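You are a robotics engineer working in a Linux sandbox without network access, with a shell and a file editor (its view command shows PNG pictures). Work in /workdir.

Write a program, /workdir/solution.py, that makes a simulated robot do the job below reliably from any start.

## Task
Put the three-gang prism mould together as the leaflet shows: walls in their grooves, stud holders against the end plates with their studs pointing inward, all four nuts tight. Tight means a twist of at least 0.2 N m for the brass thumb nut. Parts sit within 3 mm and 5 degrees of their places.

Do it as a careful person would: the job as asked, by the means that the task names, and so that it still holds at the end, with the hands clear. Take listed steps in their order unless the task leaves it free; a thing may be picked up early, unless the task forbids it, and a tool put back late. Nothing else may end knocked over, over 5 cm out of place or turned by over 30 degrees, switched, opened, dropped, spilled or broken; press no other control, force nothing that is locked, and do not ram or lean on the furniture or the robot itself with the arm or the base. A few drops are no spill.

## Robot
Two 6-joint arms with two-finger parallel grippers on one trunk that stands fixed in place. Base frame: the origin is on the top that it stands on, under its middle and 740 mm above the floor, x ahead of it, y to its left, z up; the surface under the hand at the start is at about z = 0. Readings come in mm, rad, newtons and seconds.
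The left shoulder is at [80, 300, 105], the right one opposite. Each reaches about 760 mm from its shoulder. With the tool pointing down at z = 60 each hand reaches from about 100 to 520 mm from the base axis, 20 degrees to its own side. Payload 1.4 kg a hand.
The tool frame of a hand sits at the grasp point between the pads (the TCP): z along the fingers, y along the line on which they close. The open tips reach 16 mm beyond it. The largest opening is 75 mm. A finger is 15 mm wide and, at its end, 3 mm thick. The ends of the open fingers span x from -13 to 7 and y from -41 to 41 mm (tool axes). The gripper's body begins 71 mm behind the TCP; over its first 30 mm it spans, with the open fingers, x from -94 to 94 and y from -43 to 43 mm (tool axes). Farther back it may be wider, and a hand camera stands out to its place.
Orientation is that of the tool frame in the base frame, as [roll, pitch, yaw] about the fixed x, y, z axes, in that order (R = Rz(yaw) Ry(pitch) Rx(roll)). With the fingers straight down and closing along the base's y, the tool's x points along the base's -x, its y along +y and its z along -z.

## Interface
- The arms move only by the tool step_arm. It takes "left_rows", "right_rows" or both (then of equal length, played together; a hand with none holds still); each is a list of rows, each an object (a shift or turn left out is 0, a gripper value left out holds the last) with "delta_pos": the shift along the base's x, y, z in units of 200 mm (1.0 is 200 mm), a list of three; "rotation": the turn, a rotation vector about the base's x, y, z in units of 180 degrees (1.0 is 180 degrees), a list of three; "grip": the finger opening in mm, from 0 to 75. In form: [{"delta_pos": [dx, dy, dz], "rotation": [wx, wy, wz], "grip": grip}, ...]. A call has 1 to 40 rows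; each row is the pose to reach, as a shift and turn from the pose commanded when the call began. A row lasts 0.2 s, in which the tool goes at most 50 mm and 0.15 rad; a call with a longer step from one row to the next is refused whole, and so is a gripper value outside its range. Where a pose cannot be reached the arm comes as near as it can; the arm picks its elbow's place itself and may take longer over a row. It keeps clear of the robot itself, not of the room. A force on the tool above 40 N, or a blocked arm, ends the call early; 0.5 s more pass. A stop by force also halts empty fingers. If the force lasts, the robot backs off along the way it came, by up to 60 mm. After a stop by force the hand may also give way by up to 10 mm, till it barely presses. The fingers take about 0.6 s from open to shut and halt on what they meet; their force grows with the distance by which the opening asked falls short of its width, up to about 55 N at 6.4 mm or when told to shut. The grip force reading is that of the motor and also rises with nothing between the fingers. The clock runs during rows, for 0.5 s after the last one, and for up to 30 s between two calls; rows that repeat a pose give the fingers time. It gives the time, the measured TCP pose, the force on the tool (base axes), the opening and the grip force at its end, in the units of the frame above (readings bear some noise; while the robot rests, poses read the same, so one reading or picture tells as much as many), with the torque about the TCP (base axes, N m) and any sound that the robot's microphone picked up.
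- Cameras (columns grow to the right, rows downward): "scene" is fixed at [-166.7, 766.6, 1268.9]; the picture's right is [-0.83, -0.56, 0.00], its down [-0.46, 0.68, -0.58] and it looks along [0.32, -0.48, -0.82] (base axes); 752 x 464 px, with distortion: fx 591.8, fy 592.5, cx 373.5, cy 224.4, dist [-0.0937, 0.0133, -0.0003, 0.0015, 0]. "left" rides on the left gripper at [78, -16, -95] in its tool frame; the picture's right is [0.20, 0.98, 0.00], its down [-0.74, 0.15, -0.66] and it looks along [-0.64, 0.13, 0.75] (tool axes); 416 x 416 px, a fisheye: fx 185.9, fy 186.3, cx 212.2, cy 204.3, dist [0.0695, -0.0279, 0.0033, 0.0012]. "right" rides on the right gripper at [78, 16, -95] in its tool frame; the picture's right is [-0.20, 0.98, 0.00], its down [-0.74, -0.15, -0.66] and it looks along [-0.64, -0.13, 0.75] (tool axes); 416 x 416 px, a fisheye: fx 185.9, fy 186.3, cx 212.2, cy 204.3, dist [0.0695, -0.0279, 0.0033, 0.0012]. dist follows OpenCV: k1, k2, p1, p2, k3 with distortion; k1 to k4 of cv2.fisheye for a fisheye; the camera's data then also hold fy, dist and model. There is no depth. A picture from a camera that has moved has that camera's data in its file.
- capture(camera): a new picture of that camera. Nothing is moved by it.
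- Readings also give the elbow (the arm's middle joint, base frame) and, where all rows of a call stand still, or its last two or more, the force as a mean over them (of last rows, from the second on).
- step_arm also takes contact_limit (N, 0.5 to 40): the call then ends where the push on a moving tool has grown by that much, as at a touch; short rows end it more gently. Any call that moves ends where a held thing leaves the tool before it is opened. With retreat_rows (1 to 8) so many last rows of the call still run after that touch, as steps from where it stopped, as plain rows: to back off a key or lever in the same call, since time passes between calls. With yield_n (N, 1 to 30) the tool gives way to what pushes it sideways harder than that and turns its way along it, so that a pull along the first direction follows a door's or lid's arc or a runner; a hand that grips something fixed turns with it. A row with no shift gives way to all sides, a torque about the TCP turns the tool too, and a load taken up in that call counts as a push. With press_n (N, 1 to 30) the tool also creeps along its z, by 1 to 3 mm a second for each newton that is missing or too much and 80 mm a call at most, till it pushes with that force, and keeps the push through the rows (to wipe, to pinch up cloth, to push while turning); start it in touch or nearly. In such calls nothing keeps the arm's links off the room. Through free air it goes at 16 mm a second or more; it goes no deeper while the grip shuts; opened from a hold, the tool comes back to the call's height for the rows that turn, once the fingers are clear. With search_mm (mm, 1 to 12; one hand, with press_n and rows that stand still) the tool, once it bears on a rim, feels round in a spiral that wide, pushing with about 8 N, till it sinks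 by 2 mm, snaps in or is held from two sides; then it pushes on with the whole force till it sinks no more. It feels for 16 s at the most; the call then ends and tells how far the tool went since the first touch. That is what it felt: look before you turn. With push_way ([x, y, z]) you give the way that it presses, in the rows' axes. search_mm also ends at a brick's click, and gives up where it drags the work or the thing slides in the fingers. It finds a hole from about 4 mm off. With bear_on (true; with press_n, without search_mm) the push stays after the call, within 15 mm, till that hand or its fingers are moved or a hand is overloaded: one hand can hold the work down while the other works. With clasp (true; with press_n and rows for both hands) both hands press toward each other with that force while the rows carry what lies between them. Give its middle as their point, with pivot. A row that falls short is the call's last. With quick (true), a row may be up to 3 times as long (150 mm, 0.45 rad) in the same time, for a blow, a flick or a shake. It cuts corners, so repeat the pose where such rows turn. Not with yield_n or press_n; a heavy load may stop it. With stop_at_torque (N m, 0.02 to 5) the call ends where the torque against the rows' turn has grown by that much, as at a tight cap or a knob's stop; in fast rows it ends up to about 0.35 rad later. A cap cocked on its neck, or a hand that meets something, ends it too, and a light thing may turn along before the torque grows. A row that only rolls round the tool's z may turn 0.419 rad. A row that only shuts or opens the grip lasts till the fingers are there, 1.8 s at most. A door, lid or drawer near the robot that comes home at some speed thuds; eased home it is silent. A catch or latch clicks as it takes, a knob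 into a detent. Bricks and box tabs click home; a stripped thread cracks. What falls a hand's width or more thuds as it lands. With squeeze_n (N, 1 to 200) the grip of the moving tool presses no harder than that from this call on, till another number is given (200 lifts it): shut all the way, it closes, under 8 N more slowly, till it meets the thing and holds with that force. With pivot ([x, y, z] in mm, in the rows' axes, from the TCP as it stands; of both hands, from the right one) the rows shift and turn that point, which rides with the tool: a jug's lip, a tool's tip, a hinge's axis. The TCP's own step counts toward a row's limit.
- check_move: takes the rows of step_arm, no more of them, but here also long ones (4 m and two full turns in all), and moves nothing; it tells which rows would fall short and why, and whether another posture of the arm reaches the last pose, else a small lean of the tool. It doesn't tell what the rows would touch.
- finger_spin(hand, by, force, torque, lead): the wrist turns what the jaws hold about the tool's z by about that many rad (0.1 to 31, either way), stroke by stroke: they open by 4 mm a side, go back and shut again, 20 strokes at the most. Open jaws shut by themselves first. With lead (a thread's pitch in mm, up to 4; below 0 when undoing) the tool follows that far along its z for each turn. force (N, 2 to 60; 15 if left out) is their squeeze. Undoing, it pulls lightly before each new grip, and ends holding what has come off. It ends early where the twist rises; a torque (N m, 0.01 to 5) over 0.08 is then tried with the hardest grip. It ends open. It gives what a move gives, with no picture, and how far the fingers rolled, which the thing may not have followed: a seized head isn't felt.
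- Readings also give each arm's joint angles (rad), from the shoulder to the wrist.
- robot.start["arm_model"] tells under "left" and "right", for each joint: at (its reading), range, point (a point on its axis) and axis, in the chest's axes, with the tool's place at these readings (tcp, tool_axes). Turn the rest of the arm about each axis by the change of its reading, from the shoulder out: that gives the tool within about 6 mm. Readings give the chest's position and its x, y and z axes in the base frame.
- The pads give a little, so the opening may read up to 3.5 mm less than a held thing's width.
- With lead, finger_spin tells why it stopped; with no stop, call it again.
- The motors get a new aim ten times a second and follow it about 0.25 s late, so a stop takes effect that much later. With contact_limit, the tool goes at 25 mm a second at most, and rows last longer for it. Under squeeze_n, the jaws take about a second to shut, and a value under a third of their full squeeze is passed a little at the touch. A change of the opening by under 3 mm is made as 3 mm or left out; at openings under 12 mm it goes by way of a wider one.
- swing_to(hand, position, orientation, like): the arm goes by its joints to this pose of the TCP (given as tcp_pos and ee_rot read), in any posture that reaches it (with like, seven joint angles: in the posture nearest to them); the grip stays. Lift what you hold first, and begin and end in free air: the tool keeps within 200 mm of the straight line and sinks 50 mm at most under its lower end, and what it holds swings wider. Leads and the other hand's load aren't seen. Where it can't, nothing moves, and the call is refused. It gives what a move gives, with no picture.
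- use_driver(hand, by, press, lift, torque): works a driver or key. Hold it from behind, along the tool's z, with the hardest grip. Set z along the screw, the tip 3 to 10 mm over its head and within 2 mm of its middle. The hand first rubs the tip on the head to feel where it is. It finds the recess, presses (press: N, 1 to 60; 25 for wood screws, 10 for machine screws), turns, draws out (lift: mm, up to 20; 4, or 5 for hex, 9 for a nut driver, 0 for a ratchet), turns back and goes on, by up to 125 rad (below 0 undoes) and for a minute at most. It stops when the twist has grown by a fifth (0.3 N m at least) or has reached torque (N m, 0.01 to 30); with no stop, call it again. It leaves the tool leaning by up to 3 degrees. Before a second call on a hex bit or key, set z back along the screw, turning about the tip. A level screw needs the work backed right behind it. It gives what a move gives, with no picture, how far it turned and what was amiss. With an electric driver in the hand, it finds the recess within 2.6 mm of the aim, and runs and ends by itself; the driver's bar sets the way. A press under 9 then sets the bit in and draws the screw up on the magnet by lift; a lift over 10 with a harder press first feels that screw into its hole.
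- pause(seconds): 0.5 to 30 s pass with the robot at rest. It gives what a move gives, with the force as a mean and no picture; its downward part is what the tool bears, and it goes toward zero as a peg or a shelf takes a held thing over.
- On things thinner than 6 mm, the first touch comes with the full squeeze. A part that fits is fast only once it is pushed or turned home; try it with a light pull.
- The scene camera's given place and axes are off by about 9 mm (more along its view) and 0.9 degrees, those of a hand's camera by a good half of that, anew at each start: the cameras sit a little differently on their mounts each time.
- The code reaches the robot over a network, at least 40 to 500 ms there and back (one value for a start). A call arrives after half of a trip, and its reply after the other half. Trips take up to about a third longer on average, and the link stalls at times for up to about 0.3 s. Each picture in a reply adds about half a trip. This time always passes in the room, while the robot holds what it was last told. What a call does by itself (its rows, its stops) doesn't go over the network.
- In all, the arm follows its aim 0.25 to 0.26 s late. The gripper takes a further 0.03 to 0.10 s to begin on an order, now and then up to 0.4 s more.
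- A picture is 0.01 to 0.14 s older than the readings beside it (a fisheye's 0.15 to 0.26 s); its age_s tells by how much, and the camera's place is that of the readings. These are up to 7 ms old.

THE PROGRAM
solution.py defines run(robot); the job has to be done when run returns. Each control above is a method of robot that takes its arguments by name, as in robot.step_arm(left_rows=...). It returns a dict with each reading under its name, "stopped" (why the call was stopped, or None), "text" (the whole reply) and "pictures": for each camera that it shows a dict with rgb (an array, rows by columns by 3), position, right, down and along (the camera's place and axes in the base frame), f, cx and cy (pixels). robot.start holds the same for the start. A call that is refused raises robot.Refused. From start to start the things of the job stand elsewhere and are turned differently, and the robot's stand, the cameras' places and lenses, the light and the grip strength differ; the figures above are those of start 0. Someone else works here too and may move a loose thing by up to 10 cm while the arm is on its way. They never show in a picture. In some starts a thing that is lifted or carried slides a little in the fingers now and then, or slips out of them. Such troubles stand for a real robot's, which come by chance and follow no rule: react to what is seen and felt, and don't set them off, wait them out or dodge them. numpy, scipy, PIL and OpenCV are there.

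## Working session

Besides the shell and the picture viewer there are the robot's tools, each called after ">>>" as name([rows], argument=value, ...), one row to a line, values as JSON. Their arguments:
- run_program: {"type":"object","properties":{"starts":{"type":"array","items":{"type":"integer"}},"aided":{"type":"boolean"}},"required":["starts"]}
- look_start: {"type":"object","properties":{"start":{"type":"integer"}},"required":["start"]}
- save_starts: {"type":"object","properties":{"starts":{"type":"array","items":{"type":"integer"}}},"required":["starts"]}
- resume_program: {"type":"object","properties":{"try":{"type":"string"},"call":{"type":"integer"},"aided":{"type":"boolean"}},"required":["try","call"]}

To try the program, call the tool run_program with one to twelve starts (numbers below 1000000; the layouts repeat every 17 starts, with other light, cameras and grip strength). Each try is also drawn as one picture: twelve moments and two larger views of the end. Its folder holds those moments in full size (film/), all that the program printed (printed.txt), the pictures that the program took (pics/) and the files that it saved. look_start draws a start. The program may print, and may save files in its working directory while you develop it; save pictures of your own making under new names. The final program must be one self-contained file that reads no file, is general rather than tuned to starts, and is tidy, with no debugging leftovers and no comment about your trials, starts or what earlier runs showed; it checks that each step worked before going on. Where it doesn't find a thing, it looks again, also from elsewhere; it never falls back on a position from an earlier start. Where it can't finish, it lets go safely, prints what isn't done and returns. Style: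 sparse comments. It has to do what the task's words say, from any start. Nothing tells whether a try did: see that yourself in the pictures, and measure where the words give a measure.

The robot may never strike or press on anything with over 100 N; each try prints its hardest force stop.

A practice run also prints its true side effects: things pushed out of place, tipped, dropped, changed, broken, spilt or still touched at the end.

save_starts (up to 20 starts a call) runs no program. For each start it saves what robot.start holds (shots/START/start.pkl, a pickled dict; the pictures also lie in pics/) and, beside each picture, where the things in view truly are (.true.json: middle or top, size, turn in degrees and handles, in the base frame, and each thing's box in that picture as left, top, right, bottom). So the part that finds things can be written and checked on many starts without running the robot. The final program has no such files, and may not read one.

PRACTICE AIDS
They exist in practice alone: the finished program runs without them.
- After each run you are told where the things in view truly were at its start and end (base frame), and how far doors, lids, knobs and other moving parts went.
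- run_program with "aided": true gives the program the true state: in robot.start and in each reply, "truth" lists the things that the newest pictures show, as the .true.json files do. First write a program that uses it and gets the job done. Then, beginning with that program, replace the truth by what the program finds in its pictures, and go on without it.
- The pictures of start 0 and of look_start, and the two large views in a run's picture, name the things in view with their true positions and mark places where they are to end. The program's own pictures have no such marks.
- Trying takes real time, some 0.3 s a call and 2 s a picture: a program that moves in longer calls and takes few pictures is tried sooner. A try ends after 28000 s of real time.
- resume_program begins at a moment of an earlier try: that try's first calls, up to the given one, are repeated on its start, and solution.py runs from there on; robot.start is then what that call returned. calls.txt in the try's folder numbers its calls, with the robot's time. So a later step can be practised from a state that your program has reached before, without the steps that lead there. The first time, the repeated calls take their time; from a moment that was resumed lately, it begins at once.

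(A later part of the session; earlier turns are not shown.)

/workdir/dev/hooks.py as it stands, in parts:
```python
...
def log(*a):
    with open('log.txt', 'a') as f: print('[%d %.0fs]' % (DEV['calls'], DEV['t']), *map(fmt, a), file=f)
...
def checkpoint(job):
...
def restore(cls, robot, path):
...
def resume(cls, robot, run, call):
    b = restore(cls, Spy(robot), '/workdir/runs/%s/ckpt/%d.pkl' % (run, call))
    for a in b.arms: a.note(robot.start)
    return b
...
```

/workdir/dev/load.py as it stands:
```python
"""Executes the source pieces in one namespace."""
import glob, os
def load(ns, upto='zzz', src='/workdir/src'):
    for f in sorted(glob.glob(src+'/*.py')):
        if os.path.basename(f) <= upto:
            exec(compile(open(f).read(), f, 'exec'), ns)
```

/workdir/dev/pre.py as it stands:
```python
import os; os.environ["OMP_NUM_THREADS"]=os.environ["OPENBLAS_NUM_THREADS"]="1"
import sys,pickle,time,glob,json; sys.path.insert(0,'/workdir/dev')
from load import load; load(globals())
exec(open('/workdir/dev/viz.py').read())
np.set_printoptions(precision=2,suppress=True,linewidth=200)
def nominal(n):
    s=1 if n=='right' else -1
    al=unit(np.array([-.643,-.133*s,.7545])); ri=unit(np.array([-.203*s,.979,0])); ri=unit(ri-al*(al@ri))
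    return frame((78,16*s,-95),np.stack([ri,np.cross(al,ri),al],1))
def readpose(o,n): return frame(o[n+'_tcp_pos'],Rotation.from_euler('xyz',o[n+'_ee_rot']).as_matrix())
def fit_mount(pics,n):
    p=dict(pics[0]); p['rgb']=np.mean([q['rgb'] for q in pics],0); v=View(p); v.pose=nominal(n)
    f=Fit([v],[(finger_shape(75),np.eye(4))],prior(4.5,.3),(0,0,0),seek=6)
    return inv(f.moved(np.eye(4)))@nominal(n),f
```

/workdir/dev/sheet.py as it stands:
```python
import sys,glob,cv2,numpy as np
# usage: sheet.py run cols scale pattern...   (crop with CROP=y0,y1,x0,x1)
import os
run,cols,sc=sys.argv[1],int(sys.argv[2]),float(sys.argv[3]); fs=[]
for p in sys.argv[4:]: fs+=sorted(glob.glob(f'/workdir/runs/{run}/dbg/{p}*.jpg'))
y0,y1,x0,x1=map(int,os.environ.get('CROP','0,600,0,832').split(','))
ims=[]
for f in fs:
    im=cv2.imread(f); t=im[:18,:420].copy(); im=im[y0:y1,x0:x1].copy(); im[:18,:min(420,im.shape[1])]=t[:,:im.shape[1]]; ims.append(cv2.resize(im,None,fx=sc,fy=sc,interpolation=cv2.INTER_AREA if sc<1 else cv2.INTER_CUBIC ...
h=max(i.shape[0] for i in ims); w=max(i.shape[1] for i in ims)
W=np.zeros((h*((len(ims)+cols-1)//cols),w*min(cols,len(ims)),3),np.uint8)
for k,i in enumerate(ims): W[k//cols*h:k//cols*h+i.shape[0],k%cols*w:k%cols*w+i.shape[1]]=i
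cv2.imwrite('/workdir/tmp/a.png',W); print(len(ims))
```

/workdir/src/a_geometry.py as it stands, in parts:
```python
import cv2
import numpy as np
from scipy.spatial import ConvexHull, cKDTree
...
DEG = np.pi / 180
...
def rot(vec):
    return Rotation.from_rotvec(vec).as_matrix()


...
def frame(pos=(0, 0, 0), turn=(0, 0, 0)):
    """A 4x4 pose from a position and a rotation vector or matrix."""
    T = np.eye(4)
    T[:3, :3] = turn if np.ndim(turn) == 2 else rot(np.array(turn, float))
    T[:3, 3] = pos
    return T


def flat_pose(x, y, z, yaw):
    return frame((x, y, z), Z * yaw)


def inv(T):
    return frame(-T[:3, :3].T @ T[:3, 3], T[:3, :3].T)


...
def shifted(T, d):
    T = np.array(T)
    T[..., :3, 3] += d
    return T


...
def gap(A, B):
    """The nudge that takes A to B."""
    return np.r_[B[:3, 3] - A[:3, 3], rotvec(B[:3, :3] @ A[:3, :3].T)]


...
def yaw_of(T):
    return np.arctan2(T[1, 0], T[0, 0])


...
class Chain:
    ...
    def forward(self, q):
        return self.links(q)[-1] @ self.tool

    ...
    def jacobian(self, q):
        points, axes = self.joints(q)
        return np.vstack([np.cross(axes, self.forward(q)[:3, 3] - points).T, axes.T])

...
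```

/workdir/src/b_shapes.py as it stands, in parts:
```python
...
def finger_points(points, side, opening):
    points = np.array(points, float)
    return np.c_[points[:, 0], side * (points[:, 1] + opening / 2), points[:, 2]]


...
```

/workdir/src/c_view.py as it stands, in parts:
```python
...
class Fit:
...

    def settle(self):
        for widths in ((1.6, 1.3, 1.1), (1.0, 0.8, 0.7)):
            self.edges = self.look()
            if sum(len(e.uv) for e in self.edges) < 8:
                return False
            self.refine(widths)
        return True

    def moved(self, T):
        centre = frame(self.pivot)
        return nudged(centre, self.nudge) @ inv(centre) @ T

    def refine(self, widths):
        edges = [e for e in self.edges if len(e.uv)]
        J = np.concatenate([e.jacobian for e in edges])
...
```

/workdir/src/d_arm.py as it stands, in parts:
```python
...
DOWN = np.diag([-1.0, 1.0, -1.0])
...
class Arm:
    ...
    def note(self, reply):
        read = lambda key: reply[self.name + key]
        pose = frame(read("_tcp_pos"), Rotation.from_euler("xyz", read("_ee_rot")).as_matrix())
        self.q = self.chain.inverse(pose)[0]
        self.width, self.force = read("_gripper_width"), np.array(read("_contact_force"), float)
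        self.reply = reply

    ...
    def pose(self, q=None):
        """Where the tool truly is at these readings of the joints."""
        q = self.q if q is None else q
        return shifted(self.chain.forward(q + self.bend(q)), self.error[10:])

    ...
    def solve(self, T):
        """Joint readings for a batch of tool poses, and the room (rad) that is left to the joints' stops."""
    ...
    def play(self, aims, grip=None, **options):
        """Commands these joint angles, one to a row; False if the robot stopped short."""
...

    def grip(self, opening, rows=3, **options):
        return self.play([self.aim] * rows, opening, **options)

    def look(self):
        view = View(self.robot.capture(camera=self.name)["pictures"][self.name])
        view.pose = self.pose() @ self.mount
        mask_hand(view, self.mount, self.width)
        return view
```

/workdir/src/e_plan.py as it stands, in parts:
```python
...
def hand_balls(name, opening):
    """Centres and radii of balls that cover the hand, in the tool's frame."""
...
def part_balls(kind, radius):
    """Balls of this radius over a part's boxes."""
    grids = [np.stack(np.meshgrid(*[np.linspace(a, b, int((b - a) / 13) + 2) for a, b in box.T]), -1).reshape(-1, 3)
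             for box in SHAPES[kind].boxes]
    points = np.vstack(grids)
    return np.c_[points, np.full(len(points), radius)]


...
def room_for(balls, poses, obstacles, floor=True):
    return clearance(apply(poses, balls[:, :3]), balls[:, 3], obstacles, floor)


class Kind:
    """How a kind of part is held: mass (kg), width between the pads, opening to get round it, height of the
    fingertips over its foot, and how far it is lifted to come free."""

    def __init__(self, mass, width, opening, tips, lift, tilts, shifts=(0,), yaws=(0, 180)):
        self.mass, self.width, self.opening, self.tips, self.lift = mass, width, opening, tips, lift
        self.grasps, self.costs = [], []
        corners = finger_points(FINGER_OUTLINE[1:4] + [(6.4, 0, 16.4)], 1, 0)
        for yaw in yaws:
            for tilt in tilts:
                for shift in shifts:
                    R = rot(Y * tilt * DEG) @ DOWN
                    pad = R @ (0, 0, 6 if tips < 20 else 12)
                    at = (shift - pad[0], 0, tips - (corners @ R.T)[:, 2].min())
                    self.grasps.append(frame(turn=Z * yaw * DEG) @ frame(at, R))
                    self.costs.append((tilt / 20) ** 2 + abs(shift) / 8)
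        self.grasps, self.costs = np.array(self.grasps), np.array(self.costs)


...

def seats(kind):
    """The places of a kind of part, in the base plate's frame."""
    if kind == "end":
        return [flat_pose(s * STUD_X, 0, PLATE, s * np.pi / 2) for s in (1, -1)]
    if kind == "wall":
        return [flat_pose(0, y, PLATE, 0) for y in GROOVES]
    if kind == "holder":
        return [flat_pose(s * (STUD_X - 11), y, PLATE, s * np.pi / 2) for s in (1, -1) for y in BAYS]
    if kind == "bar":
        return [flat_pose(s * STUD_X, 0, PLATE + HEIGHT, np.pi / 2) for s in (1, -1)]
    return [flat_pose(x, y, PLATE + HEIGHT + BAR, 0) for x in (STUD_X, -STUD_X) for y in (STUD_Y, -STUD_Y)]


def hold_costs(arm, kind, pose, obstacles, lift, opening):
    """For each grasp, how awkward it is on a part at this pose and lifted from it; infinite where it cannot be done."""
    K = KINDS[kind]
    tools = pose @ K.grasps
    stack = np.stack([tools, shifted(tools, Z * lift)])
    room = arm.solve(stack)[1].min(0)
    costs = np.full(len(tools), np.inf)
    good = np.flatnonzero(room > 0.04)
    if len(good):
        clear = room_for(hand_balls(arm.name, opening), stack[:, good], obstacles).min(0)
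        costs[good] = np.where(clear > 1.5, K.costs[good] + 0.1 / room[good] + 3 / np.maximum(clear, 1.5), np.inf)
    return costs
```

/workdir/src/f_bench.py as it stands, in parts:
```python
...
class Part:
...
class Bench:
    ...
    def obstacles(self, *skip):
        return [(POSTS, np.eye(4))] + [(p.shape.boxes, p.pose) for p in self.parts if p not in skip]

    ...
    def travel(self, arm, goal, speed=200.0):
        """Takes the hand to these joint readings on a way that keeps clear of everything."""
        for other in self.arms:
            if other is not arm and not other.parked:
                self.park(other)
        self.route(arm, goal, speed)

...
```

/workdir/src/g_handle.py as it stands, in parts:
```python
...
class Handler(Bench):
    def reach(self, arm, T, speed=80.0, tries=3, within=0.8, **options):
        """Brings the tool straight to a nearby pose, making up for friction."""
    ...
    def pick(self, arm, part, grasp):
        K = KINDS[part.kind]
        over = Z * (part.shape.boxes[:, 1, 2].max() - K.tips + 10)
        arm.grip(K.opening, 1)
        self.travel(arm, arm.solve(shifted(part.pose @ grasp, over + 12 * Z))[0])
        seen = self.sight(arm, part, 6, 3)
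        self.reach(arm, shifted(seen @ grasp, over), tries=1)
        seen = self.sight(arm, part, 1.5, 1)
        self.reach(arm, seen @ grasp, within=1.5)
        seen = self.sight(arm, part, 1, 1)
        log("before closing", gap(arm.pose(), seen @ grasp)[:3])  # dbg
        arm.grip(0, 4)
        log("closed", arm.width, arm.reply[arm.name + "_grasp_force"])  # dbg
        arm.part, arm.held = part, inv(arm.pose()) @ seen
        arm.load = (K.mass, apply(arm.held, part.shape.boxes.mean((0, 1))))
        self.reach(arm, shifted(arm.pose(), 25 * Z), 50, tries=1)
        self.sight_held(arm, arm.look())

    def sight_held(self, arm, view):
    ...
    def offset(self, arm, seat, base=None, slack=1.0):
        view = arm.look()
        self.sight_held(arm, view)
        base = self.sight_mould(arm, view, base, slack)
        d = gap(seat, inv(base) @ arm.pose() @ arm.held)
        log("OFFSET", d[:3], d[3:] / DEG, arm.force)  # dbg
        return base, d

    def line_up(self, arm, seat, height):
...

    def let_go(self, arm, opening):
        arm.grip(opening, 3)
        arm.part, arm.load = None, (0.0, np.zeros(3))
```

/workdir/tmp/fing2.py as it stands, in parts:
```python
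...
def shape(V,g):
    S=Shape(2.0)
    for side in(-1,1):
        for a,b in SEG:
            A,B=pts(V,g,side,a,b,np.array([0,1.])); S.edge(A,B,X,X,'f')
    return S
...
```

View /workdir/runs/009_start0/film.png

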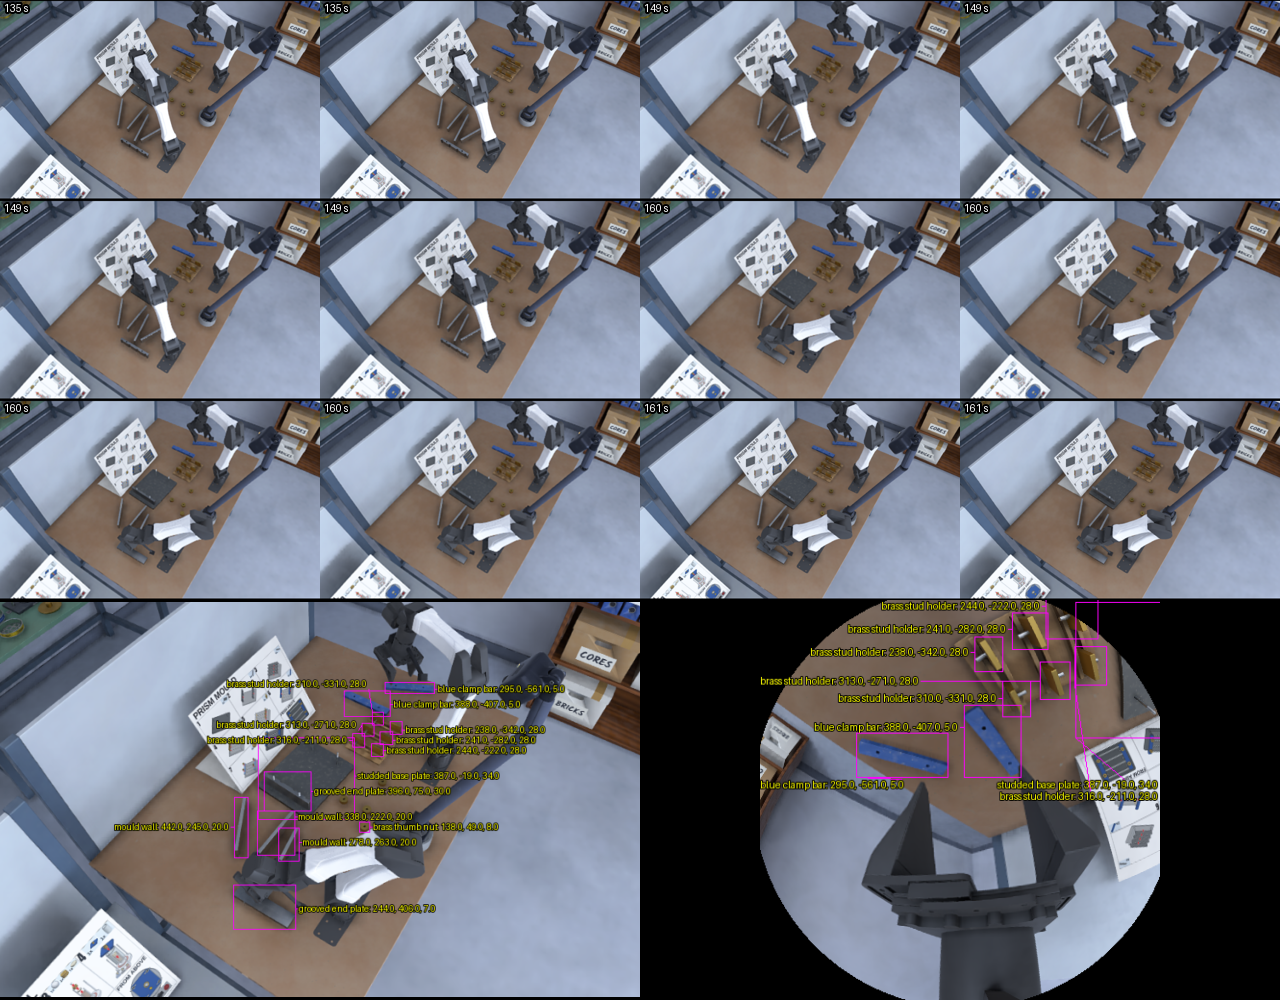

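```bash
cd /workdir; grep STOPPED runs/008_start0/log.txt; cat > solution.py <<'E'
exec(open('/workdir/dev/pre.py').read())
exec(open('/workdir/dev/hooks.py').read())

def lag(a):
    J = a.chain.jacobian(a.q); w = np.r_[a.force / 1000, a.reply[a.name + '_torque']]
    log('lag believed', ((a.aim - a.q) * 1000).round(1), 'from force', (-J.T @ w / STIFFNESS * 1000).round(1), a.force, a.pose()[:3, 3])

def run(robot):
    b = resume(Handler, robot, '007_start0', 100); a = b.arms[0]
    a.play([a.aim] * 3); lag(a)
    a.play([a.aim] * 3); lag(a)
    a.play([a.aim] * 2, press_n=8, search_mm=4, push_way=[0, 0, -1]); log(a.reply['text']); lag(a)
    a.aim = a.q.copy()
    a.play([a.aim] * 3); log(a.reply['text']); lag(a)
    a.play([a.aim] * 6, press_n=8, push_way=[0, 0, -1]); log(a.reply['text']); lag(a)
    a.play([a.aim] * 3); lag(a)
    b.let_go(a, 24); lag(a)
    b.reach(a, shifted(a.pose(), 20 * Z), tries=1); lag(a)
    b.reach(a, shifted(a.pose(), 20 * Z), tries=1); lag(a)
E
```

```text
[103 149s] STOPPED stopped in row 2 (left hand): it sank and bears again, or is held from two sides; the commanded pose is now the measured one
```

>>> resume_program(try="007_start0", call=100)

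```text
start 0: the program ran to its end; ended at 161 s after 9 calls; force stops 0; side effects: gang end is still touched; picture: runs/010_start0/film.png
truly, at the start (base frame, mm): studded base plate middle [385.0, -34.0, 34.0], turned -96.0 degrees; grooved end plate middle [460.0, 462.0, 20.0], turned 65.0 degrees; grooved end plate middle [245.0, 380.0, 20.0], turned -90.0 degrees; mould wall middle [199.0, 246.0, 20.0], turned -115.0 degrees; mould wall middle [278.0, 263.0, 20.0], turned -80.0 degrees; mould wall middle [338.0, 222.0, 20.0], turned -91.0 degrees; mould wall middle [442.0, 245.0, 20.0], turned 120.0 degrees; brass stud holder middle [244.0, -222.0, 28.0], turned -93.0 degrees; brass stud holder middle [241.0, -282.0, 28.0], turned -93.0 degrees; brass stud holder middle [238.0, -342.0, 28.0], turned -93.0 degrees; brass stud holder middle [316.0, -211.0, 28.0], turned 87.0 degrees; brass stud holder middle [313.0, -271.0, 28.0], turned 87.0 degrees; brass stud holder middle [310.0, -331.0, 28.0], turned 87.0 degrees; blue clamp bar middle [388.0, -407.0, 5.0], turned -91.0 degrees; blue clamp bar middle [295.0, -561.0, 5.0], turned 117.0 degrees; brass thumb nut middle [138.0, 49.0, 8.0], turned 83.0 degrees
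truly, at the end (base frame, mm): studded base plate middle [385.0, -34.0, 34.0], turned -96.0 degrees; grooved end plate middle [395.0, 60.0, 30.0], turned 84.0 degrees; grooved end plate middle [245.0, 380.0, 20.0], turned -90.0 degrees; mould wall middle [199.0, 246.0, 20.0], turned -115.0 degrees; mould wall middle [278.0, 263.0, 20.0], turned -80.0 degrees; mould wall middle [338.0, 222.0, 20.0], turned -91.0 degrees; mould wall middle [442.0, 245.0, 20.0], turned 120.0 degrees; brass stud holder middle [244.0, -222.0, 28.0], turned -93.0 degrees; brass stud holder middle [241.0, -282.0, 28.0], turned -93.0 degrees; brass stud holder middle [238.0, -342.0, 28.0], turned -93.0 degrees; brass stud holder middle [316.0, -211.0, 28.0], turned 87.0 degrees; brass stud holder middle [313.0, -271.0, 28.0], turned 87.0 degrees; brass stud holder middle [310.0, -331.0, 28.0], turned 87.0 degrees; blue clamp bar middle [388.0, -407.0, 5.0], turned -91.0 degrees; blue clamp bar middle [295.0, -561.0, 5.0], turned 117.0 degrees; brass thumb nut middle [138.0, 49.0, 8.0], turned 83.0 degrees
```

```bash
cd /workdir; grep -v "^right\|^chest" runs/010_start0/log.txt | cut -c1-400
```

```text
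[101 136s] lag believed [  0.6 -46.8 -23.6  15.2 -11.4  -1.1] from force [ -1.  -32.2 -18.2  21.8  -4.3  -2.6] [ 0.3 -0.5 -6.6] [384.76  61.88  96.98]
[102 137s] lag believed [  0.6 -46.9 -23.1  14.8 -11.4  -1.1] from force [ -2.  -34.4 -16.4  51.5  -5.6  -4.3] [ 1.1 -1.3 -7.1] [384.76  61.88  97.08]
[103 152s] TEXT the left tool went since the first touch: [1.1, 1.9, -57.4]
[103 152s] t: 151.6
left_tcp_pos: [395.2, 51.9, 42.4]
left_ee_rot: [-3.115, 0.112, 3.032]
left_contact_force: [-6.5, 4.6, -3.7]
left_mean force: [1.67, -1.01, -0.21]
left_torque: [-0.15, -0.48, 0.07]
left_gripper_width: 13.9
left_grasp_force: 55.0
left_joint angles: [0.599, 0.642, 0.0, 1.29, 1.1, 1.6, 0.485]
left_elbow: [206.8, 199.1, 316.0]
left joints allow a turn about the tool's z of: [2.618, -1.571]
the left tool went since the first touch: [1.1, 1.9, -57.4]
[103 152s] lag believed [   7.2  -71.  -223.1  224.8   -1.2    9.5] from force [  -0.   -18.6  -32.3 -141.5  -21.9   10.6] [-6.5  4.6 -3.7] [385.75  62.88  37.43]
[104 153s] t: 152.8
left_tcp_pos: [395.2, 51.9, 42.4]
left_ee_rot: [-3.115, 0.112, 3.032]
left_contact_force: [-5.6, 4.6, -4.0]
left_mean force: [-6.52, 4.31, -3.88]
left_torque: [-0.16, -0.45, 0.08]
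left_gripper_width: 13.9
left_grasp_force: 55.5
left_joint angles: [0.599, 0.642, 0.0, 1.288, 1.1, 1.6, 0.485]
left_elbow: [206.8, 199.1, 316.0]
left joints allow a turn about the tool's z of: [2.618, -1.571]
[104 153s] lag believed [0. 0. 0. 0. 0. 0.] from force [   2.9  -19.7  -30.9 -125.   -28.6    9.9] [-5.6  4.6 -4. ] [385.75  62.88  37.43]
[105 155s] t: 154.7
left_tcp_pos: [395.6, 52.1, 41.6]
left_ee_rot: [-3.115, 0.112, 3.032]
left_contact_force: [3.2, -1.6, 4.6]
left_mean force: [0.37, -0.53, 2.7]
left_torque: [0.08, 0.13, -0.02]
left_gripper_width: 13.9
left_grasp_force: 54.8
left_joint angles: [0.599, 0.644, 0.0, 1.288, 1.098, 1.6, 0.485]
left_elbow: [207.8, 199.0, 316.1]
left joints allow a turn about the tool's z of: [2.618, -1.571]
[105 155s] lag believed [ 0.9 -1.4 -1.   2.4  0.1  0.9] from force [ 3.  23.7 24.  65.6 -0.6 -3.6] [ 3.2 -1.6  4.6] [386.13  63.07  36.63]
[106 156s] lag believed [ 0.9 -1.4 -1.   2.4  0.1  0.9] from force [ 4.8 26.  26.2 70.1 -5.8 -1.9] [ 3.7 -1.5  5.1] [386.13  63.07  36.63]
[107 157s] lag believed [ 0.3 -0.8 -3.1 28.1  0.8  1.7] from force [  1.4   4.   -0.7 -29.9  -5.2   4.4] [-0.6  0.8  1.1] [392.32  58.32  38.75]
[108 159s]   reach [-5.07  2.51  8.13] [ 0.37  1.03 -0.  ] [ -0.1  -7.3 -18.8  45.   -4.6   0.3] [ -0. -17. -28.  51.  -5.   0.]
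[108 159s] lag believed [ -0.1 -17.2 -27.8  51.3  -4.6   0.3] from force [ -4.   -9.4  -7.7 -15.2  10.7  -1.3] [-1.  -0.2 -1.8] [397.39  55.81  50.62]
[109 161s]   reach [-3.98  0.37  9.03] [-0.04  0.91 -0.1 ] [  0.8  -2.6 -30.3  46.   -9.4   0. ] [  1. -12. -39.  52.  -9.   0.]
[109 161s] lag believed [  0.8 -12.5 -39.3  52.3  -9.4   0. ] from force [  5.5 -17.4 -16.4 -46.3 -16.4   9. ] [-1.1  2.1 -3.3] [401.38  55.44  61.59]
```

```bash
cd /workdir; CROP=0,620,0,832 python3 dev/sheet.py 009_start0 2 1.2 0102; cat > solution.py <<'E'
exec(open('/workdir/dev/pre.py').read())
exec(open('/workdir/dev/hooks.py').read())

def lag(a):
    log('lag believed', ((a.aim - a.q) * 1000).round(1), a.force, a.pose()[:3, 3])

def sync(a, q):
    T = a.chain.forward(q)
    a.note(a.robot.swing_to(hand=a.name, position=list(T[:3, 3]), orientation=list(Rotation.from_matrix(T[:3, :3]).as_euler('xyz')), like=list(a.reply[a.name + '_joint angles'])))
    a.aim = q.copy(); log(a.reply['text']); lag(a)

def run(robot):
    b = resume(Handler, robot, '007_start0', 100); a = b.arms[0]
    sync(a, a.aim)
    a.play([a.aim] * 2, press_n=8, search_mm=4, push_way=[0, 0, -1]); lag(a)
    sync(a, a.q)
    b.let_go(a, 24); lag(a)
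    b.reach(a, shifted(a.pose(), 20 * Z), tries=1); lag(a)
    b.reach(a, shifted(a.pose(), 20 * Z), tries=1); lag(a)
    b.reach(a, shifted(a.pose(), 20 * Z), tries=1); lag(a)
    b.reach(a, shifted(a.pose(), -20 * Z), tries=1); lag(a)
    sync(a, a.aim)
    sync(a, a.q)
E
```

```text
2
```

>>> resume_program(try="007_start0", call=100)

```text
start 0: the program ran to its end; ended at 161 s after 10 calls; force stops 0; side effects: none; picture: runs/011_start0/film.png
truly, at the start (base frame, mm): studded base plate middle [385.0, -34.0, 34.0], turned -96.0 degrees; grooved end plate middle [460.0, 462.0, 20.0], turned 65.0 degrees; grooved end plate middle [245.0, 380.0, 20.0], turned -90.0 degrees; mould wall middle [199.0, 246.0, 20.0], turned -115.0 degrees; mould wall middle [278.0, 263.0, 20.0], turned -80.0 degrees; mould wall middle [338.0, 222.0, 20.0], turned -91.0 degrees; mould wall middle [442.0, 245.0, 20.0], turned 120.0 degrees; brass stud holder middle [244.0, -222.0, 28.0], turned -93.0 degrees; brass stud holder middle [241.0, -282.0, 28.0], turned -93.0 degrees; brass stud holder middle [238.0, -342.0, 28.0], turned -93.0 degrees; brass stud holder middle [316.0, -211.0, 28.0], turned 87.0 degrees; brass stud holder middle [313.0, -271.0, 28.0], turned 87.0 degrees; brass stud holder middle [310.0, -331.0, 28.0], turned 87.0 degrees; blue clamp bar middle [388.0, -407.0, 5.0], turned -91.0 degrees; blue clamp bar middle [295.0, -561.0, 5.0], turned 117.0 degrees; brass thumb nut middle [138.0, 49.0, 8.0], turned 83.0 degrees
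truly, at the end (base frame, mm): studded base plate middle [385.0, -34.0, 34.0], turned -96.0 degrees; grooved end plate middle [395.0, 61.0, 30.0], turned 85.0 degrees; grooved end plate middle [245.0, 380.0, 20.0], turned -90.0 degrees; mould wall middle [199.0, 246.0, 20.0], turned -115.0 degrees; mould wall middle [278.0, 263.0, 20.0], turned -80.0 degrees; mould wall middle [338.0, 222.0, 20.0], turned -91.0 degrees; mould wall middle [442.0, 245.0, 20.0], turned 120.0 degrees; brass stud holder middle [244.0, -222.0, 28.0], turned -93.0 degrees; brass stud holder middle [241.0, -282.0, 28.0], turned -93.0 degrees; brass stud holder middle [238.0, -342.0, 28.0], turned -93.0 degrees; brass stud holder middle [316.0, -211.0, 28.0], turned 87.0 degrees; brass stud holder middle [313.0, -271.0, 28.0], turned 87.0 degrees; brass stud holder middle [310.0, -331.0, 28.0], turned 87.0 degrees; blue clamp bar middle [388.0, -407.0, 5.0], turned -91.0 degrees; blue clamp bar middle [295.0, -561.0, 5.0], turned 117.0 degrees; brass thumb nut middle [138.0, 49.0, 8.0], turned 83.0 degrees
```

```bash
cd /workdir; grep -v "^right\|^chest\|^left_" runs/011_start0/log.txt | cut -c1-400
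```

```text
[101 136s] t: 135.7
[101 136s] lag believed [ -0.3 -46.3 -24.5  15.6 -11.3   0. ] [-0.3  0.  -7.1] [384.47  61.69  96.98]
[102 150s] TEXT the left tool went since the first touch: [0.7, 2.3, -57.5]
[102 150s] lag believed [   3.3  -56.5 -244.8  243.2  -12.1    7.3] [ 0.5 -1.2 -0.7] [385.22  63.4   37.47]
[103 151s] t: 151.0
[103 151s] lag believed [ 0.  -0.4 -2.5  2.9  0.   0. ] [0.4 0.3 0.1] [385.22  63.4   36.67]
[104 152s] lag believed [ 0.1 -0.7 -1.6  2.3  0.   0.1] [-0.2  0.5 -1.4] [387.16  61.97  39.75]
[105 154s]   reach [ 0.13 -0.25  2.31] [-0.13 -0.17  0.04] [ 0.1 -3.6 -3.7  3.6 -0.2  0.9] [  0. -13. -13.  10.  -0.   1.]
[105 154s] lag believed [  0.1 -13.5 -12.7   9.9  -0.2   0.9] [-0.2  0.9 -1.8] [387.02  62.22  57.45]
[106 156s]   reach [ 0.12 -0.23  1.41] [-0. -0. -0.] [ 0.3  1.  -7.3  6.2  0.   0.3] [  0.  -9. -16.  13.   0.   0.]
[106 156s] lag believed [  0.3  -8.9 -16.3  12.5   0.    0.3] [-0.2 -0.4 -0.9] [386.91  62.45  76.04]
[107 157s]   reach [-0.32 -0.01 -0.2 ] [0.13 0.1  0.01] [ 0.8  1.9 -2.1  3.   0.9  0.9] [  1.  12. -11.   9.   1.   1.]
[107 157s] lag believed [  0.8  11.8 -11.1   9.3   0.9   0.9] [-4.7  3.8 -2.2] [387.23  62.46  96.23]
[108 159s]   reach [ 0.01 -0.26  0.15] [-0.15 -0.33 -0.02] [ 0.9 -6.3  8.8 -8.9  1.1  0.6] [  1. -16.  18. -15.   1.   1.]
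[108 159s] lag believed [  0.9 -16.2  17.8 -15.2   1.1   0.6] [ 2.7 -1.6  0.8] [387.22  62.72  76.08]
[109 160s] t: 159.9
[109 160s] lag believed [  1.3 -14.5  13.6 -13.1   0.2  -0.1] [ 5.7 -4.   0.6] [387.01  63.22  75.69]
[110 161s] t: 160.7
[110 161s] lag believed [ 0.  -0.2 -6.8  1.5  0.5 -1.3] [-2.8  0.7 -0.3] [385.92  63.8   74.06]
```

View /workdir/tmp/a.png

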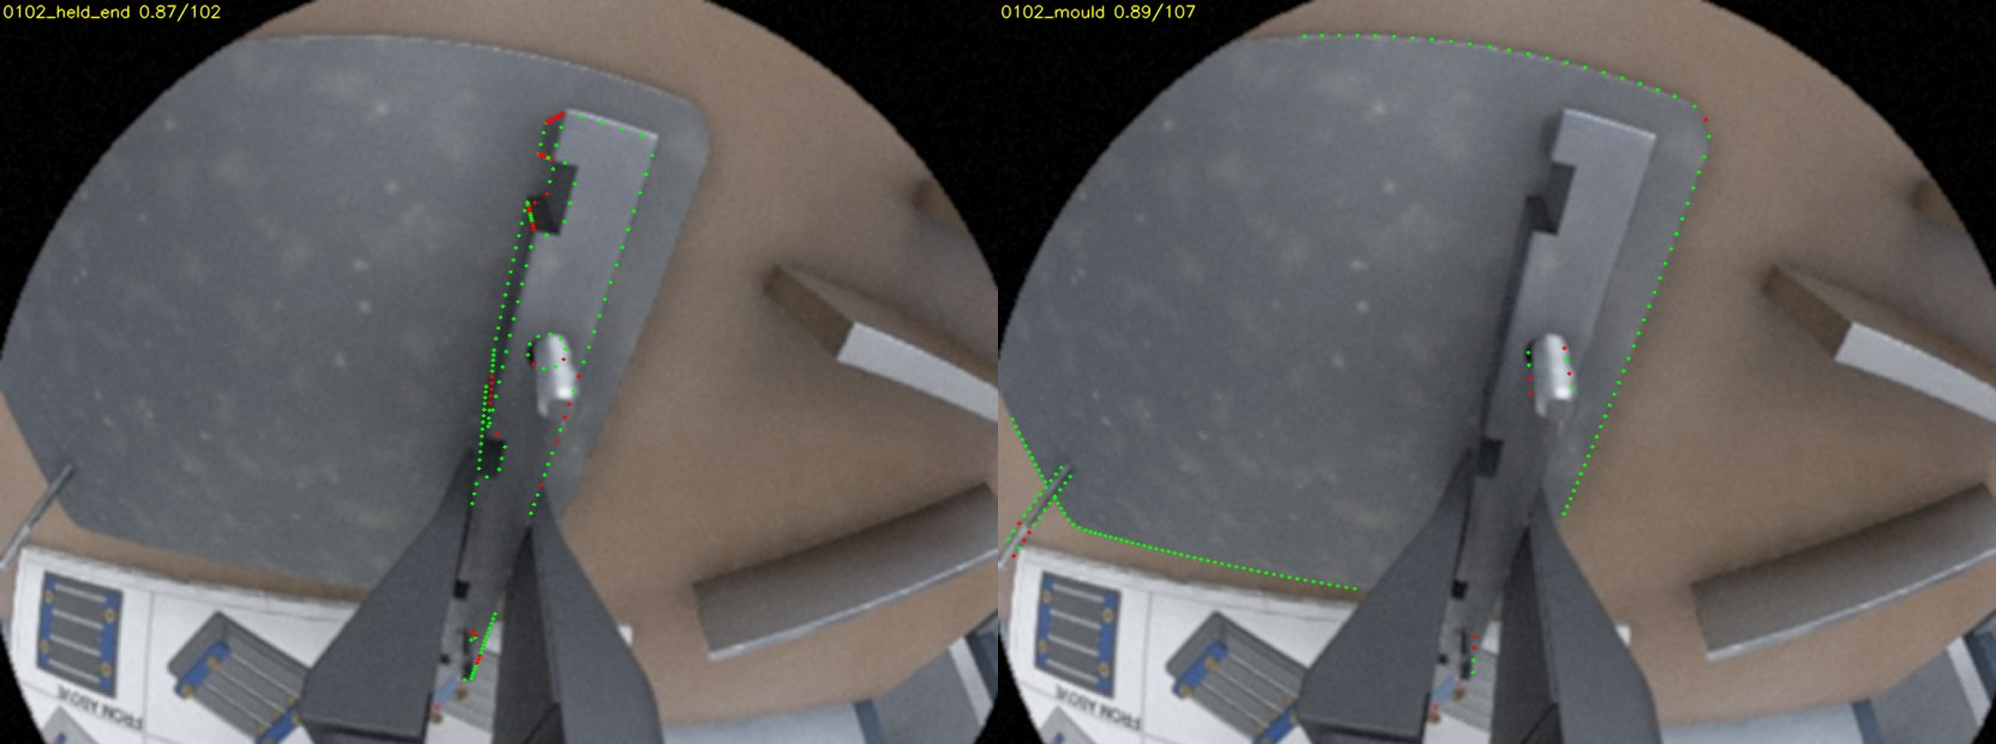

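```bash
cd /workdir; python3 - <<'E'
p='src/d_arm.py'; s=open(p).read()
s=s.replace('''    def grip(self''','''    def settle(self):
        """Commands the joints to where they are, after a call that has moved the command by itself."""
        T = self.chain.forward(self.q)
        self.aim = self.q.copy()
        self.note(self.robot.swing_to(hand=self.name, position=list(T[:3, 3]), like=list(self.reply[self.name + "_joint angles"]),
                                      orientation=list(Rotation.from_matrix(T[:3, :3]).as_euler("xyz"))))

    def press(self, force, search=0, rows=2):
        """Pushes down, feeling round for the way in if asked."""
        options = dict(search_mm=search) if search else {}
        if self.play([self.aim] * rows, press_n=force, push_way=[0, 0, -1], **options):
            self.settle()

    def grip(self''')
open(p,'w').write(s)
p='src/e_plan.py'; s=open(p).read()
i=s.index('class Kind:'); j=s.index('def seats(')
s=s[:i]+'''def grasps(tips, tilts, shifts=(0,), yaws=(0,)):
    """Tool poses that close along an upright part's y with the fingertips this high, and what each costs."""
    corners = finger_points(FINGER_OUTLINE[1:4] + [(6.4, 0, 16.4)], 1, 0)
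    poses, costs = [], []
    for yaw, tilt, shift in product(yaws, tilts, shifts):
        R = rot(Y * tilt * DEG) @ DOWN
        pad = R @ (0, 0, 6 if tips < 20 else 12)
        poses.append(frame(turn=Z * yaw * DEG) @ frame((shift - pad[0], 0, tips - (corners @ R.T)[:, 2].min()), R))
        costs.append((tilt / 20) ** 2 + abs(shift) / 8)
    return np.array(poses), np.array(costs)


class Kind:
    """How a kind of part is handled: its mass (kg), its width between the pads, the opening that gets round it,
    how deep it goes into its seat, its grasps, and the turns (degrees) that leave it looking the same."""

    def __init__(self, mass, width, opening, depth, holds, *turns):
        self.mass, self.width, self.opening, self.depth = mass, width, opening, depth
        self.grasps, self.costs = holds
        self.turns = np.array([np.eye(3)] + [rot(v * DEG) for v in turns])


TILTS = range(-42, 43, 6)
FLIPS = (180 * X, 180 * Y, 180 * Z)
KINDS = dict(end=Kind(0.70, 14, 40, 58, grasps(12, TILTS, yaws=(0, 180)), 180 * Y),
             wall=Kind(0.57, 10, 34, 40, grasps(12, TILTS), *FLIPS),
             holder=Kind(0.11, 8, 28, 40, grasps(28, TILTS, (-5, 0, 5), (0, 180)), 90 * Y, 180 * Y, 270 * Y),
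             bar=Kind(0.40, 30, 52, 18, grasps(2.5, range(-24, 25, 6)), *FLIPS),
             nut=Kind(0.07, 26, 46, 8, grasps(4, range(-30, 31, 6)), *[a * Z for a in range(20, 360, 20)]))


def middle_of(kind):
    return np.array((0, 0, SHAPES[kind].boxes[0, 1, 2] / 2))


def twins(kind, pose):
    """The poses that look the same as this one and stand as nearly upright as any of them."""
    poses = np.array([pose @ frame(middle_of(kind), R) @ frame(-middle_of(kind)) for R in KINDS[kind].turns])
    return poses[poses[:, 2, 2] > poses[:, 2, 2].max() - 0.1]


'''+s[j:]
i=s.index('def hold_costs')
s=s[:i]+'''def hold_costs(arm, tools, obstacles, lift, opening):
    """How awkward each of these tool poses is, also when lifted; infinite where it cannot be taken."""
    stack = np.stack([tools, shifted(tools, Z * lift)])
    room = arm.solve(stack)[1].min(0)
    costs = np.where(room > 0.04, 0.1 / np.maximum(room, 0.04), np.inf)
    good = np.isfinite(costs)
    if good.any() and obstacles is not None:
        clear = room_for(hand_balls(arm.name, opening), stack[:, good], obstacles).min(0)
        costs[good] += np.where(clear > 1.5, 3 / np.maximum(clear, 1.5), np.inf)
    return costs
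'''
open(p,'w').write(s)
p='src/a_geometry.py'; s=open(p).read()
s=s.replace('import cv2\n','from itertools import product\n\nimport cv2\n'); open(p,'w').write(s)
p='src/g_handle.py'; s=open(p).read()
s=s.replace("over = Z * (part.shape.boxes[:, 1, 2].max() - K.tips + 10)","over = Z * (part.shape.boxes[:, 1, 2].max() - grasp[2, 3] + 27)")
s=s[:s.index('    def let_go')]+'''    def let_go(self, arm, spare=10):
        part = arm.part
        arm.part, arm.load = None, (0.0, np.zeros(3))
        arm.grip(arm.width + spare, 3)
        self.reach(arm, shifted(arm.pose(), Z * (part.shape.boxes[:, 1, 2].max() - inv(arm.held)[2, 3] + 32)), tries=1)

    def set_down(self, arm, pose):
        part = arm.part
        self.travel(arm, arm.solve(shifted(pose, 14 * Z) @ inv(arm.held))[0], 150)
        self.sight_held(arm, arm.look())
        self.reach(arm, shifted(pose, 4 * Z) @ inv(arm.held), tries=2)
        arm.press(3, rows=8)
        T = arm.pose() @ arm.held
        log("set down", gap(pose, T))  # dbg
        part.pose = flat_pose(T[0, 3], T[1, 3], pose[2, 3], yaw_of(T))
        self.let_go(arm)

    # ------------------------------------------------------------ choosing arms and grasps

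    def holds(self, part, pose, lift, opening):
        """For each arm, the cost of each grasp of the part at this pose, and the twin of the pose that it takes."""
        K, poses = KINDS[part.kind], twins(part.kind, pose)
        costs = np.array([hold_costs(arm, poses[:, None] @ K.grasps, self.obstacles(part), lift, opening) for arm in self.arms])
        return costs.min(1) + K.costs / 2, poses[costs.argmin(1)]

    def spots(self, part):
        """Free places to stand a part on the table or on the bare base plate."""
        poses = [flat_pose(x, y, 0, yaw * DEG) for x in range(140, 480, 30) for y in range(-420, 421, 30) for yaw in range(0, 360, 20)]
        if part.kind == "end":
            poses += [self.base.pose @ flat_pose(x, 0, PLATE, yaw * DEG) for x in (-30, 0, 30) for yaw in (70, 90, 110, 250, 270, 290)]
        poses = np.array(poses)
        corners = part_balls(part.kind, 0)
        corners = corners[corners[:, 2] == 0][::2]
        room = np.concatenate([room_for(corners, chunk, self.obstacles(part, self.base), False) for chunk in np.array_split(poses, 20)])
        off_plate = room_for(corners, poses, [(self.base.shape.boxes, self.base.pose)], False)
        return poses[(room > 20) & ((off_plate > 20) | (poses[:, 2, 3] > 0))]

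    def plan(self, part, seat):
        """The next move of a part towards its seat: (cost, arm, pose as grasped, grasp, where it goes, whether that is the seat)."""
        K = KINDS[part.kind]
        here, starts = self.holds(part, part.pose, 30, K.opening)
        there, goals = self.holds(part, self.base.pose @ seat, K.depth + 10, K.width + 5)
        a, g = np.unravel_index(np.argmin(here + there), here.shape)
        best = (here[a, g] + there[a, g], self.arms[a], starts[a, g], K.grasps[g], goals[a, g], True)
        if best[0] < 8 or not np.isfinite(here.min() + there.min()):
            return best
        spots = self.spots(part)
        legs = [[(a, g) for a in (0, 1) for g in np.argsort(costs[a])[:6] if np.isfinite(costs[a, g])] for costs in (here, there)]

        def via(poses, obstacles):
            return [np.array([costs[a, g] + hold_costs(self.arms[a], poses @ K.grasps[g], obstacles, 30, K.opening) for a, g in leg])
                    for costs, leg in zip((here, there), legs)]

        spots = spots[np.argsort(sum(c.min(0) for c in via(spots, None)))[:40]]
        first, second = via(spots, self.obstacles(part))
        costs = first.min(0) + second.min(0) + 5
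        if not len(costs) or costs.min() >= best[0]:
            return best
        s = np.argmin(costs)
        a, g = legs[0][np.argmin(first[:, s])]
        return costs[s], self.arms[a], starts[a, g], K.grasps[g], spots[s], False
'''
open(p,'w').write(s)
E
cat > dev/phys.py <<'E'
exec(open('/workdir/dev/pre.py').read())
exec(open('/workdir/dev/hooks.py').read())

def finish(b, a, S, B):
    a.press(8, 4)
    B, d = b.offset(a, S, B)
    p = a.part
    if d[2] > 4 or abs(d[3:5]).max() > 0.04: checkpoint(b); return False
    p.seat = S; p.pose = b.base.pose @ S
    b.let_go(a); checkpoint(b); return True

def bring(b, kind, S):
    while True:
        t0 = time.time()
        c, a, start, g, goal, final, p = min([b.plan(p, S) + (p,) for p in b.parts if p.kind == kind and p.seat is None], key=lambda e: e[0])
        log('PLAN', kind, c, a.name, p.pose[:3, 3], g[:3, 2], goal[:3, 3], final, time.time() - t0)
        assert np.isfinite(c)
        p.pose = start; b.pick(a, p, g)
        if final: return a, inv(b.base.pose) @ goal
        b.set_down(a, goal)
E
cat > solution.py <<'E'
exec(open('/workdir/dev/phys.py').read())
def run(robot):
    b = resume(Handler, robot, '007_start0', 100); a = b.arms[0]
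    H = [p.pose for p in b.parts if p.kind == 'holder']; c = np.mean([T[:3, 3] for T in H], 0)
    b.parts.append(Part('rack', flat_pose(c[0], c[1], 0, -3 * DEG)))
    finish(b, a, seats('end')[0], None)
    for kind, S in [('end', seats('end')[1])] + [('wall', s) for s in seats('wall')]:
        a, S = bring(b, kind, S); B = b.line_up(a, S, KINDS[kind].depth); checkpoint(b)
        if not finish(b, a, S, B): return
E
python3 - <<'E'
exec(open('/workdir/dev/pre.py').read())
import pickle
st=pickle.load(open('runs/007_start0/ckpt/100.pkl','rb'))
for p in st['parts']: print(p['kind'],p['pose'][:3,3],yaw_of(p['pose'])/DEG)
print(SHAPES['rack'].boxes)
E
```

```text
base [378.12 -33.25   0.  ] 84.58352552811161
end [447.82 465.71   0.  ] 154.58387747628717
end [245. 380.   0.] 0.0
wall [199. 246.   0.] -115.0
wall [278. 263.   0.] -80.0
wall [338. 222.   0.] -91.0
wall [442. 245.   0.] 119.99999999999999
holder [ 244.39 -214.51    8.  ] 177.0
holder [ 241.39 -274.51    8.  ] 177.0
holder [ 238.39 -334.51    8.  ] 177.0
holder [ 315.61 -218.49    8.  ] -3.000000000000004
holder [ 312.61 -278.49    8.  ] -3.000000000000004
holder [ 309.61 -338.49    8.  ] -3.000000000000004
bar [ 388. -407.    0.] 179.00000000000003
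bar [ 295. -561.    0.] 27.0
nut [138.  49.   0.] 83.0
leaflet [583.9  -54.91 129.9 ] -96.00000000000001
[[[-64.  -90.    0. ]
  [ 64.   90.    8. ]]

 [[-64.  -70.5   8. ]
  [ 64.  -64.5  16. ]]

 [[-64.  -55.5   8. ]
  [ 64.  -49.5  16. ]]

 [[-64.  -10.5   8. ]
  [ 64.   -4.5  16. ]]

 [[-64.    4.5   8. ]
  [ 64.   10.5  16. ]]

 [[-64.   49.5   8. ]
  [ 64.   55.5  16. ]]

 [[-64.   64.5   8. ]
  [ 64.   70.5  16. ]]]
```

>>> resume_program(try="007_start0", call=100)

```text
start 0: the program crashed; ended at 149 s after 4 calls; force stops 0; side effects: none; picture: runs/012_start0/film.png
truly, at the start (base frame, mm): studded base plate middle [385.0, -34.0, 34.0], turned -96.0 degrees; grooved end plate middle [460.0, 462.0, 20.0], turned 65.0 degrees; grooved end plate middle [245.0, 380.0, 20.0], turned -90.0 degrees; mould wall middle [199.0, 246.0, 20.0], turned -115.0 degrees; mould wall middle [278.0, 263.0, 20.0], turned -80.0 degrees; mould wall middle [338.0, 222.0, 20.0], turned -91.0 degrees; mould wall middle [442.0, 245.0, 20.0], turned 120.0 degrees; brass stud holder middle [244.0, -222.0, 28.0], turned -93.0 degrees; brass stud holder middle [241.0, -282.0, 28.0], turned -93.0 degrees; brass stud holder middle [238.0, -342.0, 28.0], turned -93.0 degrees; brass stud holder middle [316.0, -211.0, 28.0], turned 87.0 degrees; brass stud holder middle [313.0, -271.0, 28.0], turned 87.0 degrees; brass stud holder middle [310.0, -331.0, 28.0], turned 87.0 degrees; blue clamp bar middle [388.0, -407.0, 5.0], turned -91.0 degrees; blue clamp bar middle [295.0, -561.0, 5.0], turned 117.0 degrees; brass thumb nut middle [138.0, 49.0, 8.0], turned 83.0 degrees
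truly, at the end (base frame, mm): studded base plate middle [385.0, -34.0, 34.0], turned -96.0 degrees; grooved end plate middle [395.0, 60.0, 30.0], turned 84.0 degrees; grooved end plate middle [245.0, 380.0, 20.0], turned -90.0 degrees; mould wall middle [199.0, 246.0, 20.0], turned -115.0 degrees; mould wall middle [278.0, 263.0, 20.0], turned -80.0 degrees; mould wall middle [338.0, 222.0, 20.0], turned -91.0 degrees; mould wall middle [442.0, 245.0, 20.0], turned 120.0 degrees; brass stud holder middle [244.0, -222.0, 28.0], turned -93.0 degrees; brass stud holder middle [241.0, -282.0, 28.0], turned -93.0 degrees; brass stud holder middle [238.0, -342.0, 28.0], turned -93.0 degrees; brass stud holder middle [316.0, -211.0, 28.0], turned 87.0 degrees; brass stud holder middle [313.0, -271.0, 28.0], turned 87.0 degrees; brass stud holder middle [310.0, -331.0, 28.0], turned 87.0 degrees; blue clamp bar middle [388.0, -407.0, 5.0], turned -91.0 degrees; blue clamp bar middle [295.0, -561.0, 5.0], turned 117.0 degrees; brass thumb nut middle [138.0, 49.0, 8.0], turned 83.0 degrees
Traceback (most recent call last):
  File "solution.py", line 8, in run
    a, S = bring(b, kind, S); B = b.line_up(a, S, KINDS[kind].depth); checkpoint(b)
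           ~~~~~^^^^^^^^^^^^
  File "<string>", line 17, in bring
AssertionError
```

```bash
cd /workdir; cut -c1-200 runs/012_start0/log.txt
```

```text
[101 145s] STOPPED stopped in row 2 (left hand): it sank and bears again, or is held from two sides; the commanded pose is now the measured one
[101 145s] TEXT the left tool went since the first touch: [1.0, 1.9, -57.8] | stopped in row 2 (left hand): it sank and bears again, or is held from two sides; the commanded pose is now the measured o
[102 145s] held [ 0.08 -0.19  1.17] [ 0.19 -1.48  0.23] 0.88 101.62 at [ 0.43 -0.28 30.64]
[102 145s] mould [-2.58  2.15 -2.93] [ 0.29  0.73 -0.26] 0.91 110.46
[102 145s] OFFSET [-0.53 -2.58 -0.78] [-1.57  1.11 -0.38] [-4.8  3.3 -2.3]
[104 149s]   reach [-1.38  0.42 -1.24] [-0.01 -0.01 -0.  ] [ 1.  -6.8 15.9 -9.2  0.1  1. ] [  1. -17.   7.  -3.   0.   1.]
[104 149s] CHECKPOINT 104
[104 149s] PLAN end inf left [245. 380.   0.] [ 0.67  0.   -0.74] [ 369.15 -127.83   10.  ] True 0.03
```

```bash
cd /workdir; cat >> dev/hooks.py <<'E'
def offline(cls, run, call):
    class R: start = pickle.load(open('/workdir/shots/0/start.pkl', 'rb')); Refused = Exception
    globals()['log'] = lambda *a: print(*map(fmt, a))
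    return restore(cls, R(), '/workdir/runs/%s/ckpt/%d.pkl' % (run, call))
E
cat > tmp/v.py <<'E'
exec(open('/workdir/dev/phys.py').read())
b=offline(Handler,'012_start0',104); p=b.parts[2]; K=KINDS['end']
for nm,pose,lift,op in (('here',p.pose,30,K.opening),('there',b.base.pose@seats('end')[1],68,19)):
    print(nm,b.holds(p,pose,lift,op)[0])
    for a in b.arms:
        T=pose@K.grasps
        print(a.solve(T)[1]); print(room_for(hand_balls(a.name,op),T,b.obstacles(p)))
E
python3 tmp/v.py
```

```text
here [[inf inf inf inf inf inf inf inf inf inf inf inf inf inf inf inf inf inf inf inf inf inf inf inf inf inf inf inf inf inf]
 [inf inf inf inf inf inf inf inf inf inf inf inf inf inf inf inf inf inf inf inf inf inf inf inf inf inf inf inf inf inf]]
[ 0.29  0.36  0.44  0.51  0.59  0.66  0.72  0.65  0.57  0.49  0.41  0.33  0.25  0.17  0.1  -0.85 -0.82 -0.78 -0.74 -0.7  -0.65 -0.6  -0.55 -0.49 -0.43 -0.36 -0.29 -0.21 -0.12 -0.04]
[ -8.45  -7.39  -5.14  -1.27   0.73   0.46   0.24  -0.53  -0.83  -1.08  -0.29  -0.5   -0.68  -0.83  -0.93  -0.75  -0.07   0.13   0.35   0.96   2.44   4.07   5.81   6.81   6.62   6.16  -1.57 -13.
 -22.53 -27.  ]
[-0.99 -1.01 -1.04 -1.07 -1.1  -1.13 -1.17 -1.2  -1.24 -1.27 -1.31 -1.35 -1.39 -1.43 -1.47 -1.36 -1.31 -1.27 -1.23 -1.19 -1.15 -1.12 -1.09 -1.06 -1.03 -1.01 -0.98 -0.96 -0.95 -0.93]
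[  3.49   3.28   2.76   1.96   0.73   0.46   0.24  -0.53  -0.83  -1.08  -0.29  -0.5   -0.68  -0.83  -0.93  -0.75  -0.07   0.13   0.35   0.96   2.44   4.07   5.81   6.81   6.62   6.16  -1.57 -13.
 -22.53 -27.  ]
there [[2.68 2.15 3.58  inf  inf  inf  inf  inf  inf  inf  inf  inf  inf  inf  inf  inf  inf  inf  inf  inf  inf  inf  inf  inf  inf  inf  inf  inf  inf  inf]
 [2.63 1.99 1.51 1.12 0.84 0.66 0.62 0.86 1.55  inf  inf  inf  inf  inf  inf  inf  inf  inf  inf  inf  inf  inf  inf  inf  inf  inf  inf  inf  inf  inf]]
[ 0.8   0.66  0.5   0.29 -0.2  -0.28 -0.36 -0.44 -0.52 -0.6  -0.67 -0.74 -0.81 -0.87 -0.93 -0.74 -0.66 -0.58 -0.5  -0.42 -0.33 -0.25 -0.17 -0.15 -0.12 -0.11 -0.1  -0.09 -0.1  -0.11]
[ 10.04  11.92  11.91  11.91  11.9   11.9   11.14   7.77   7.5    7.52   7.5    7.5    7.5    2.31 -18.92   2.27  11.92  11.91  11.91  11.9   11.9   11.14   7.77   7.5    7.52   7.5    7.5    7.5
   6.52   3.34]
[ 0.8   0.89  0.99  0.92  0.81  0.7   0.58  0.47  0.35  0.22  0.1  -0.04 -0.18 -0.35 -0.21 -0.7  -0.65 -0.61 -0.56 -0.52 -0.47 -0.44 -0.4  -0.36 -0.33 -0.31 -0.29 -0.28 -0.27 -0.28]
[ 10.04  11.92  11.91  11.91  11.9   11.9   11.14   7.77   7.5    7.52   7.5    7.5    7.5    2.31 -18.92   1.99  11.72  11.91  11.91  11.9   11.9   11.14   7.77   7.5    7.52   7.5    7.5    7.5
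   6.52   3.34]
```

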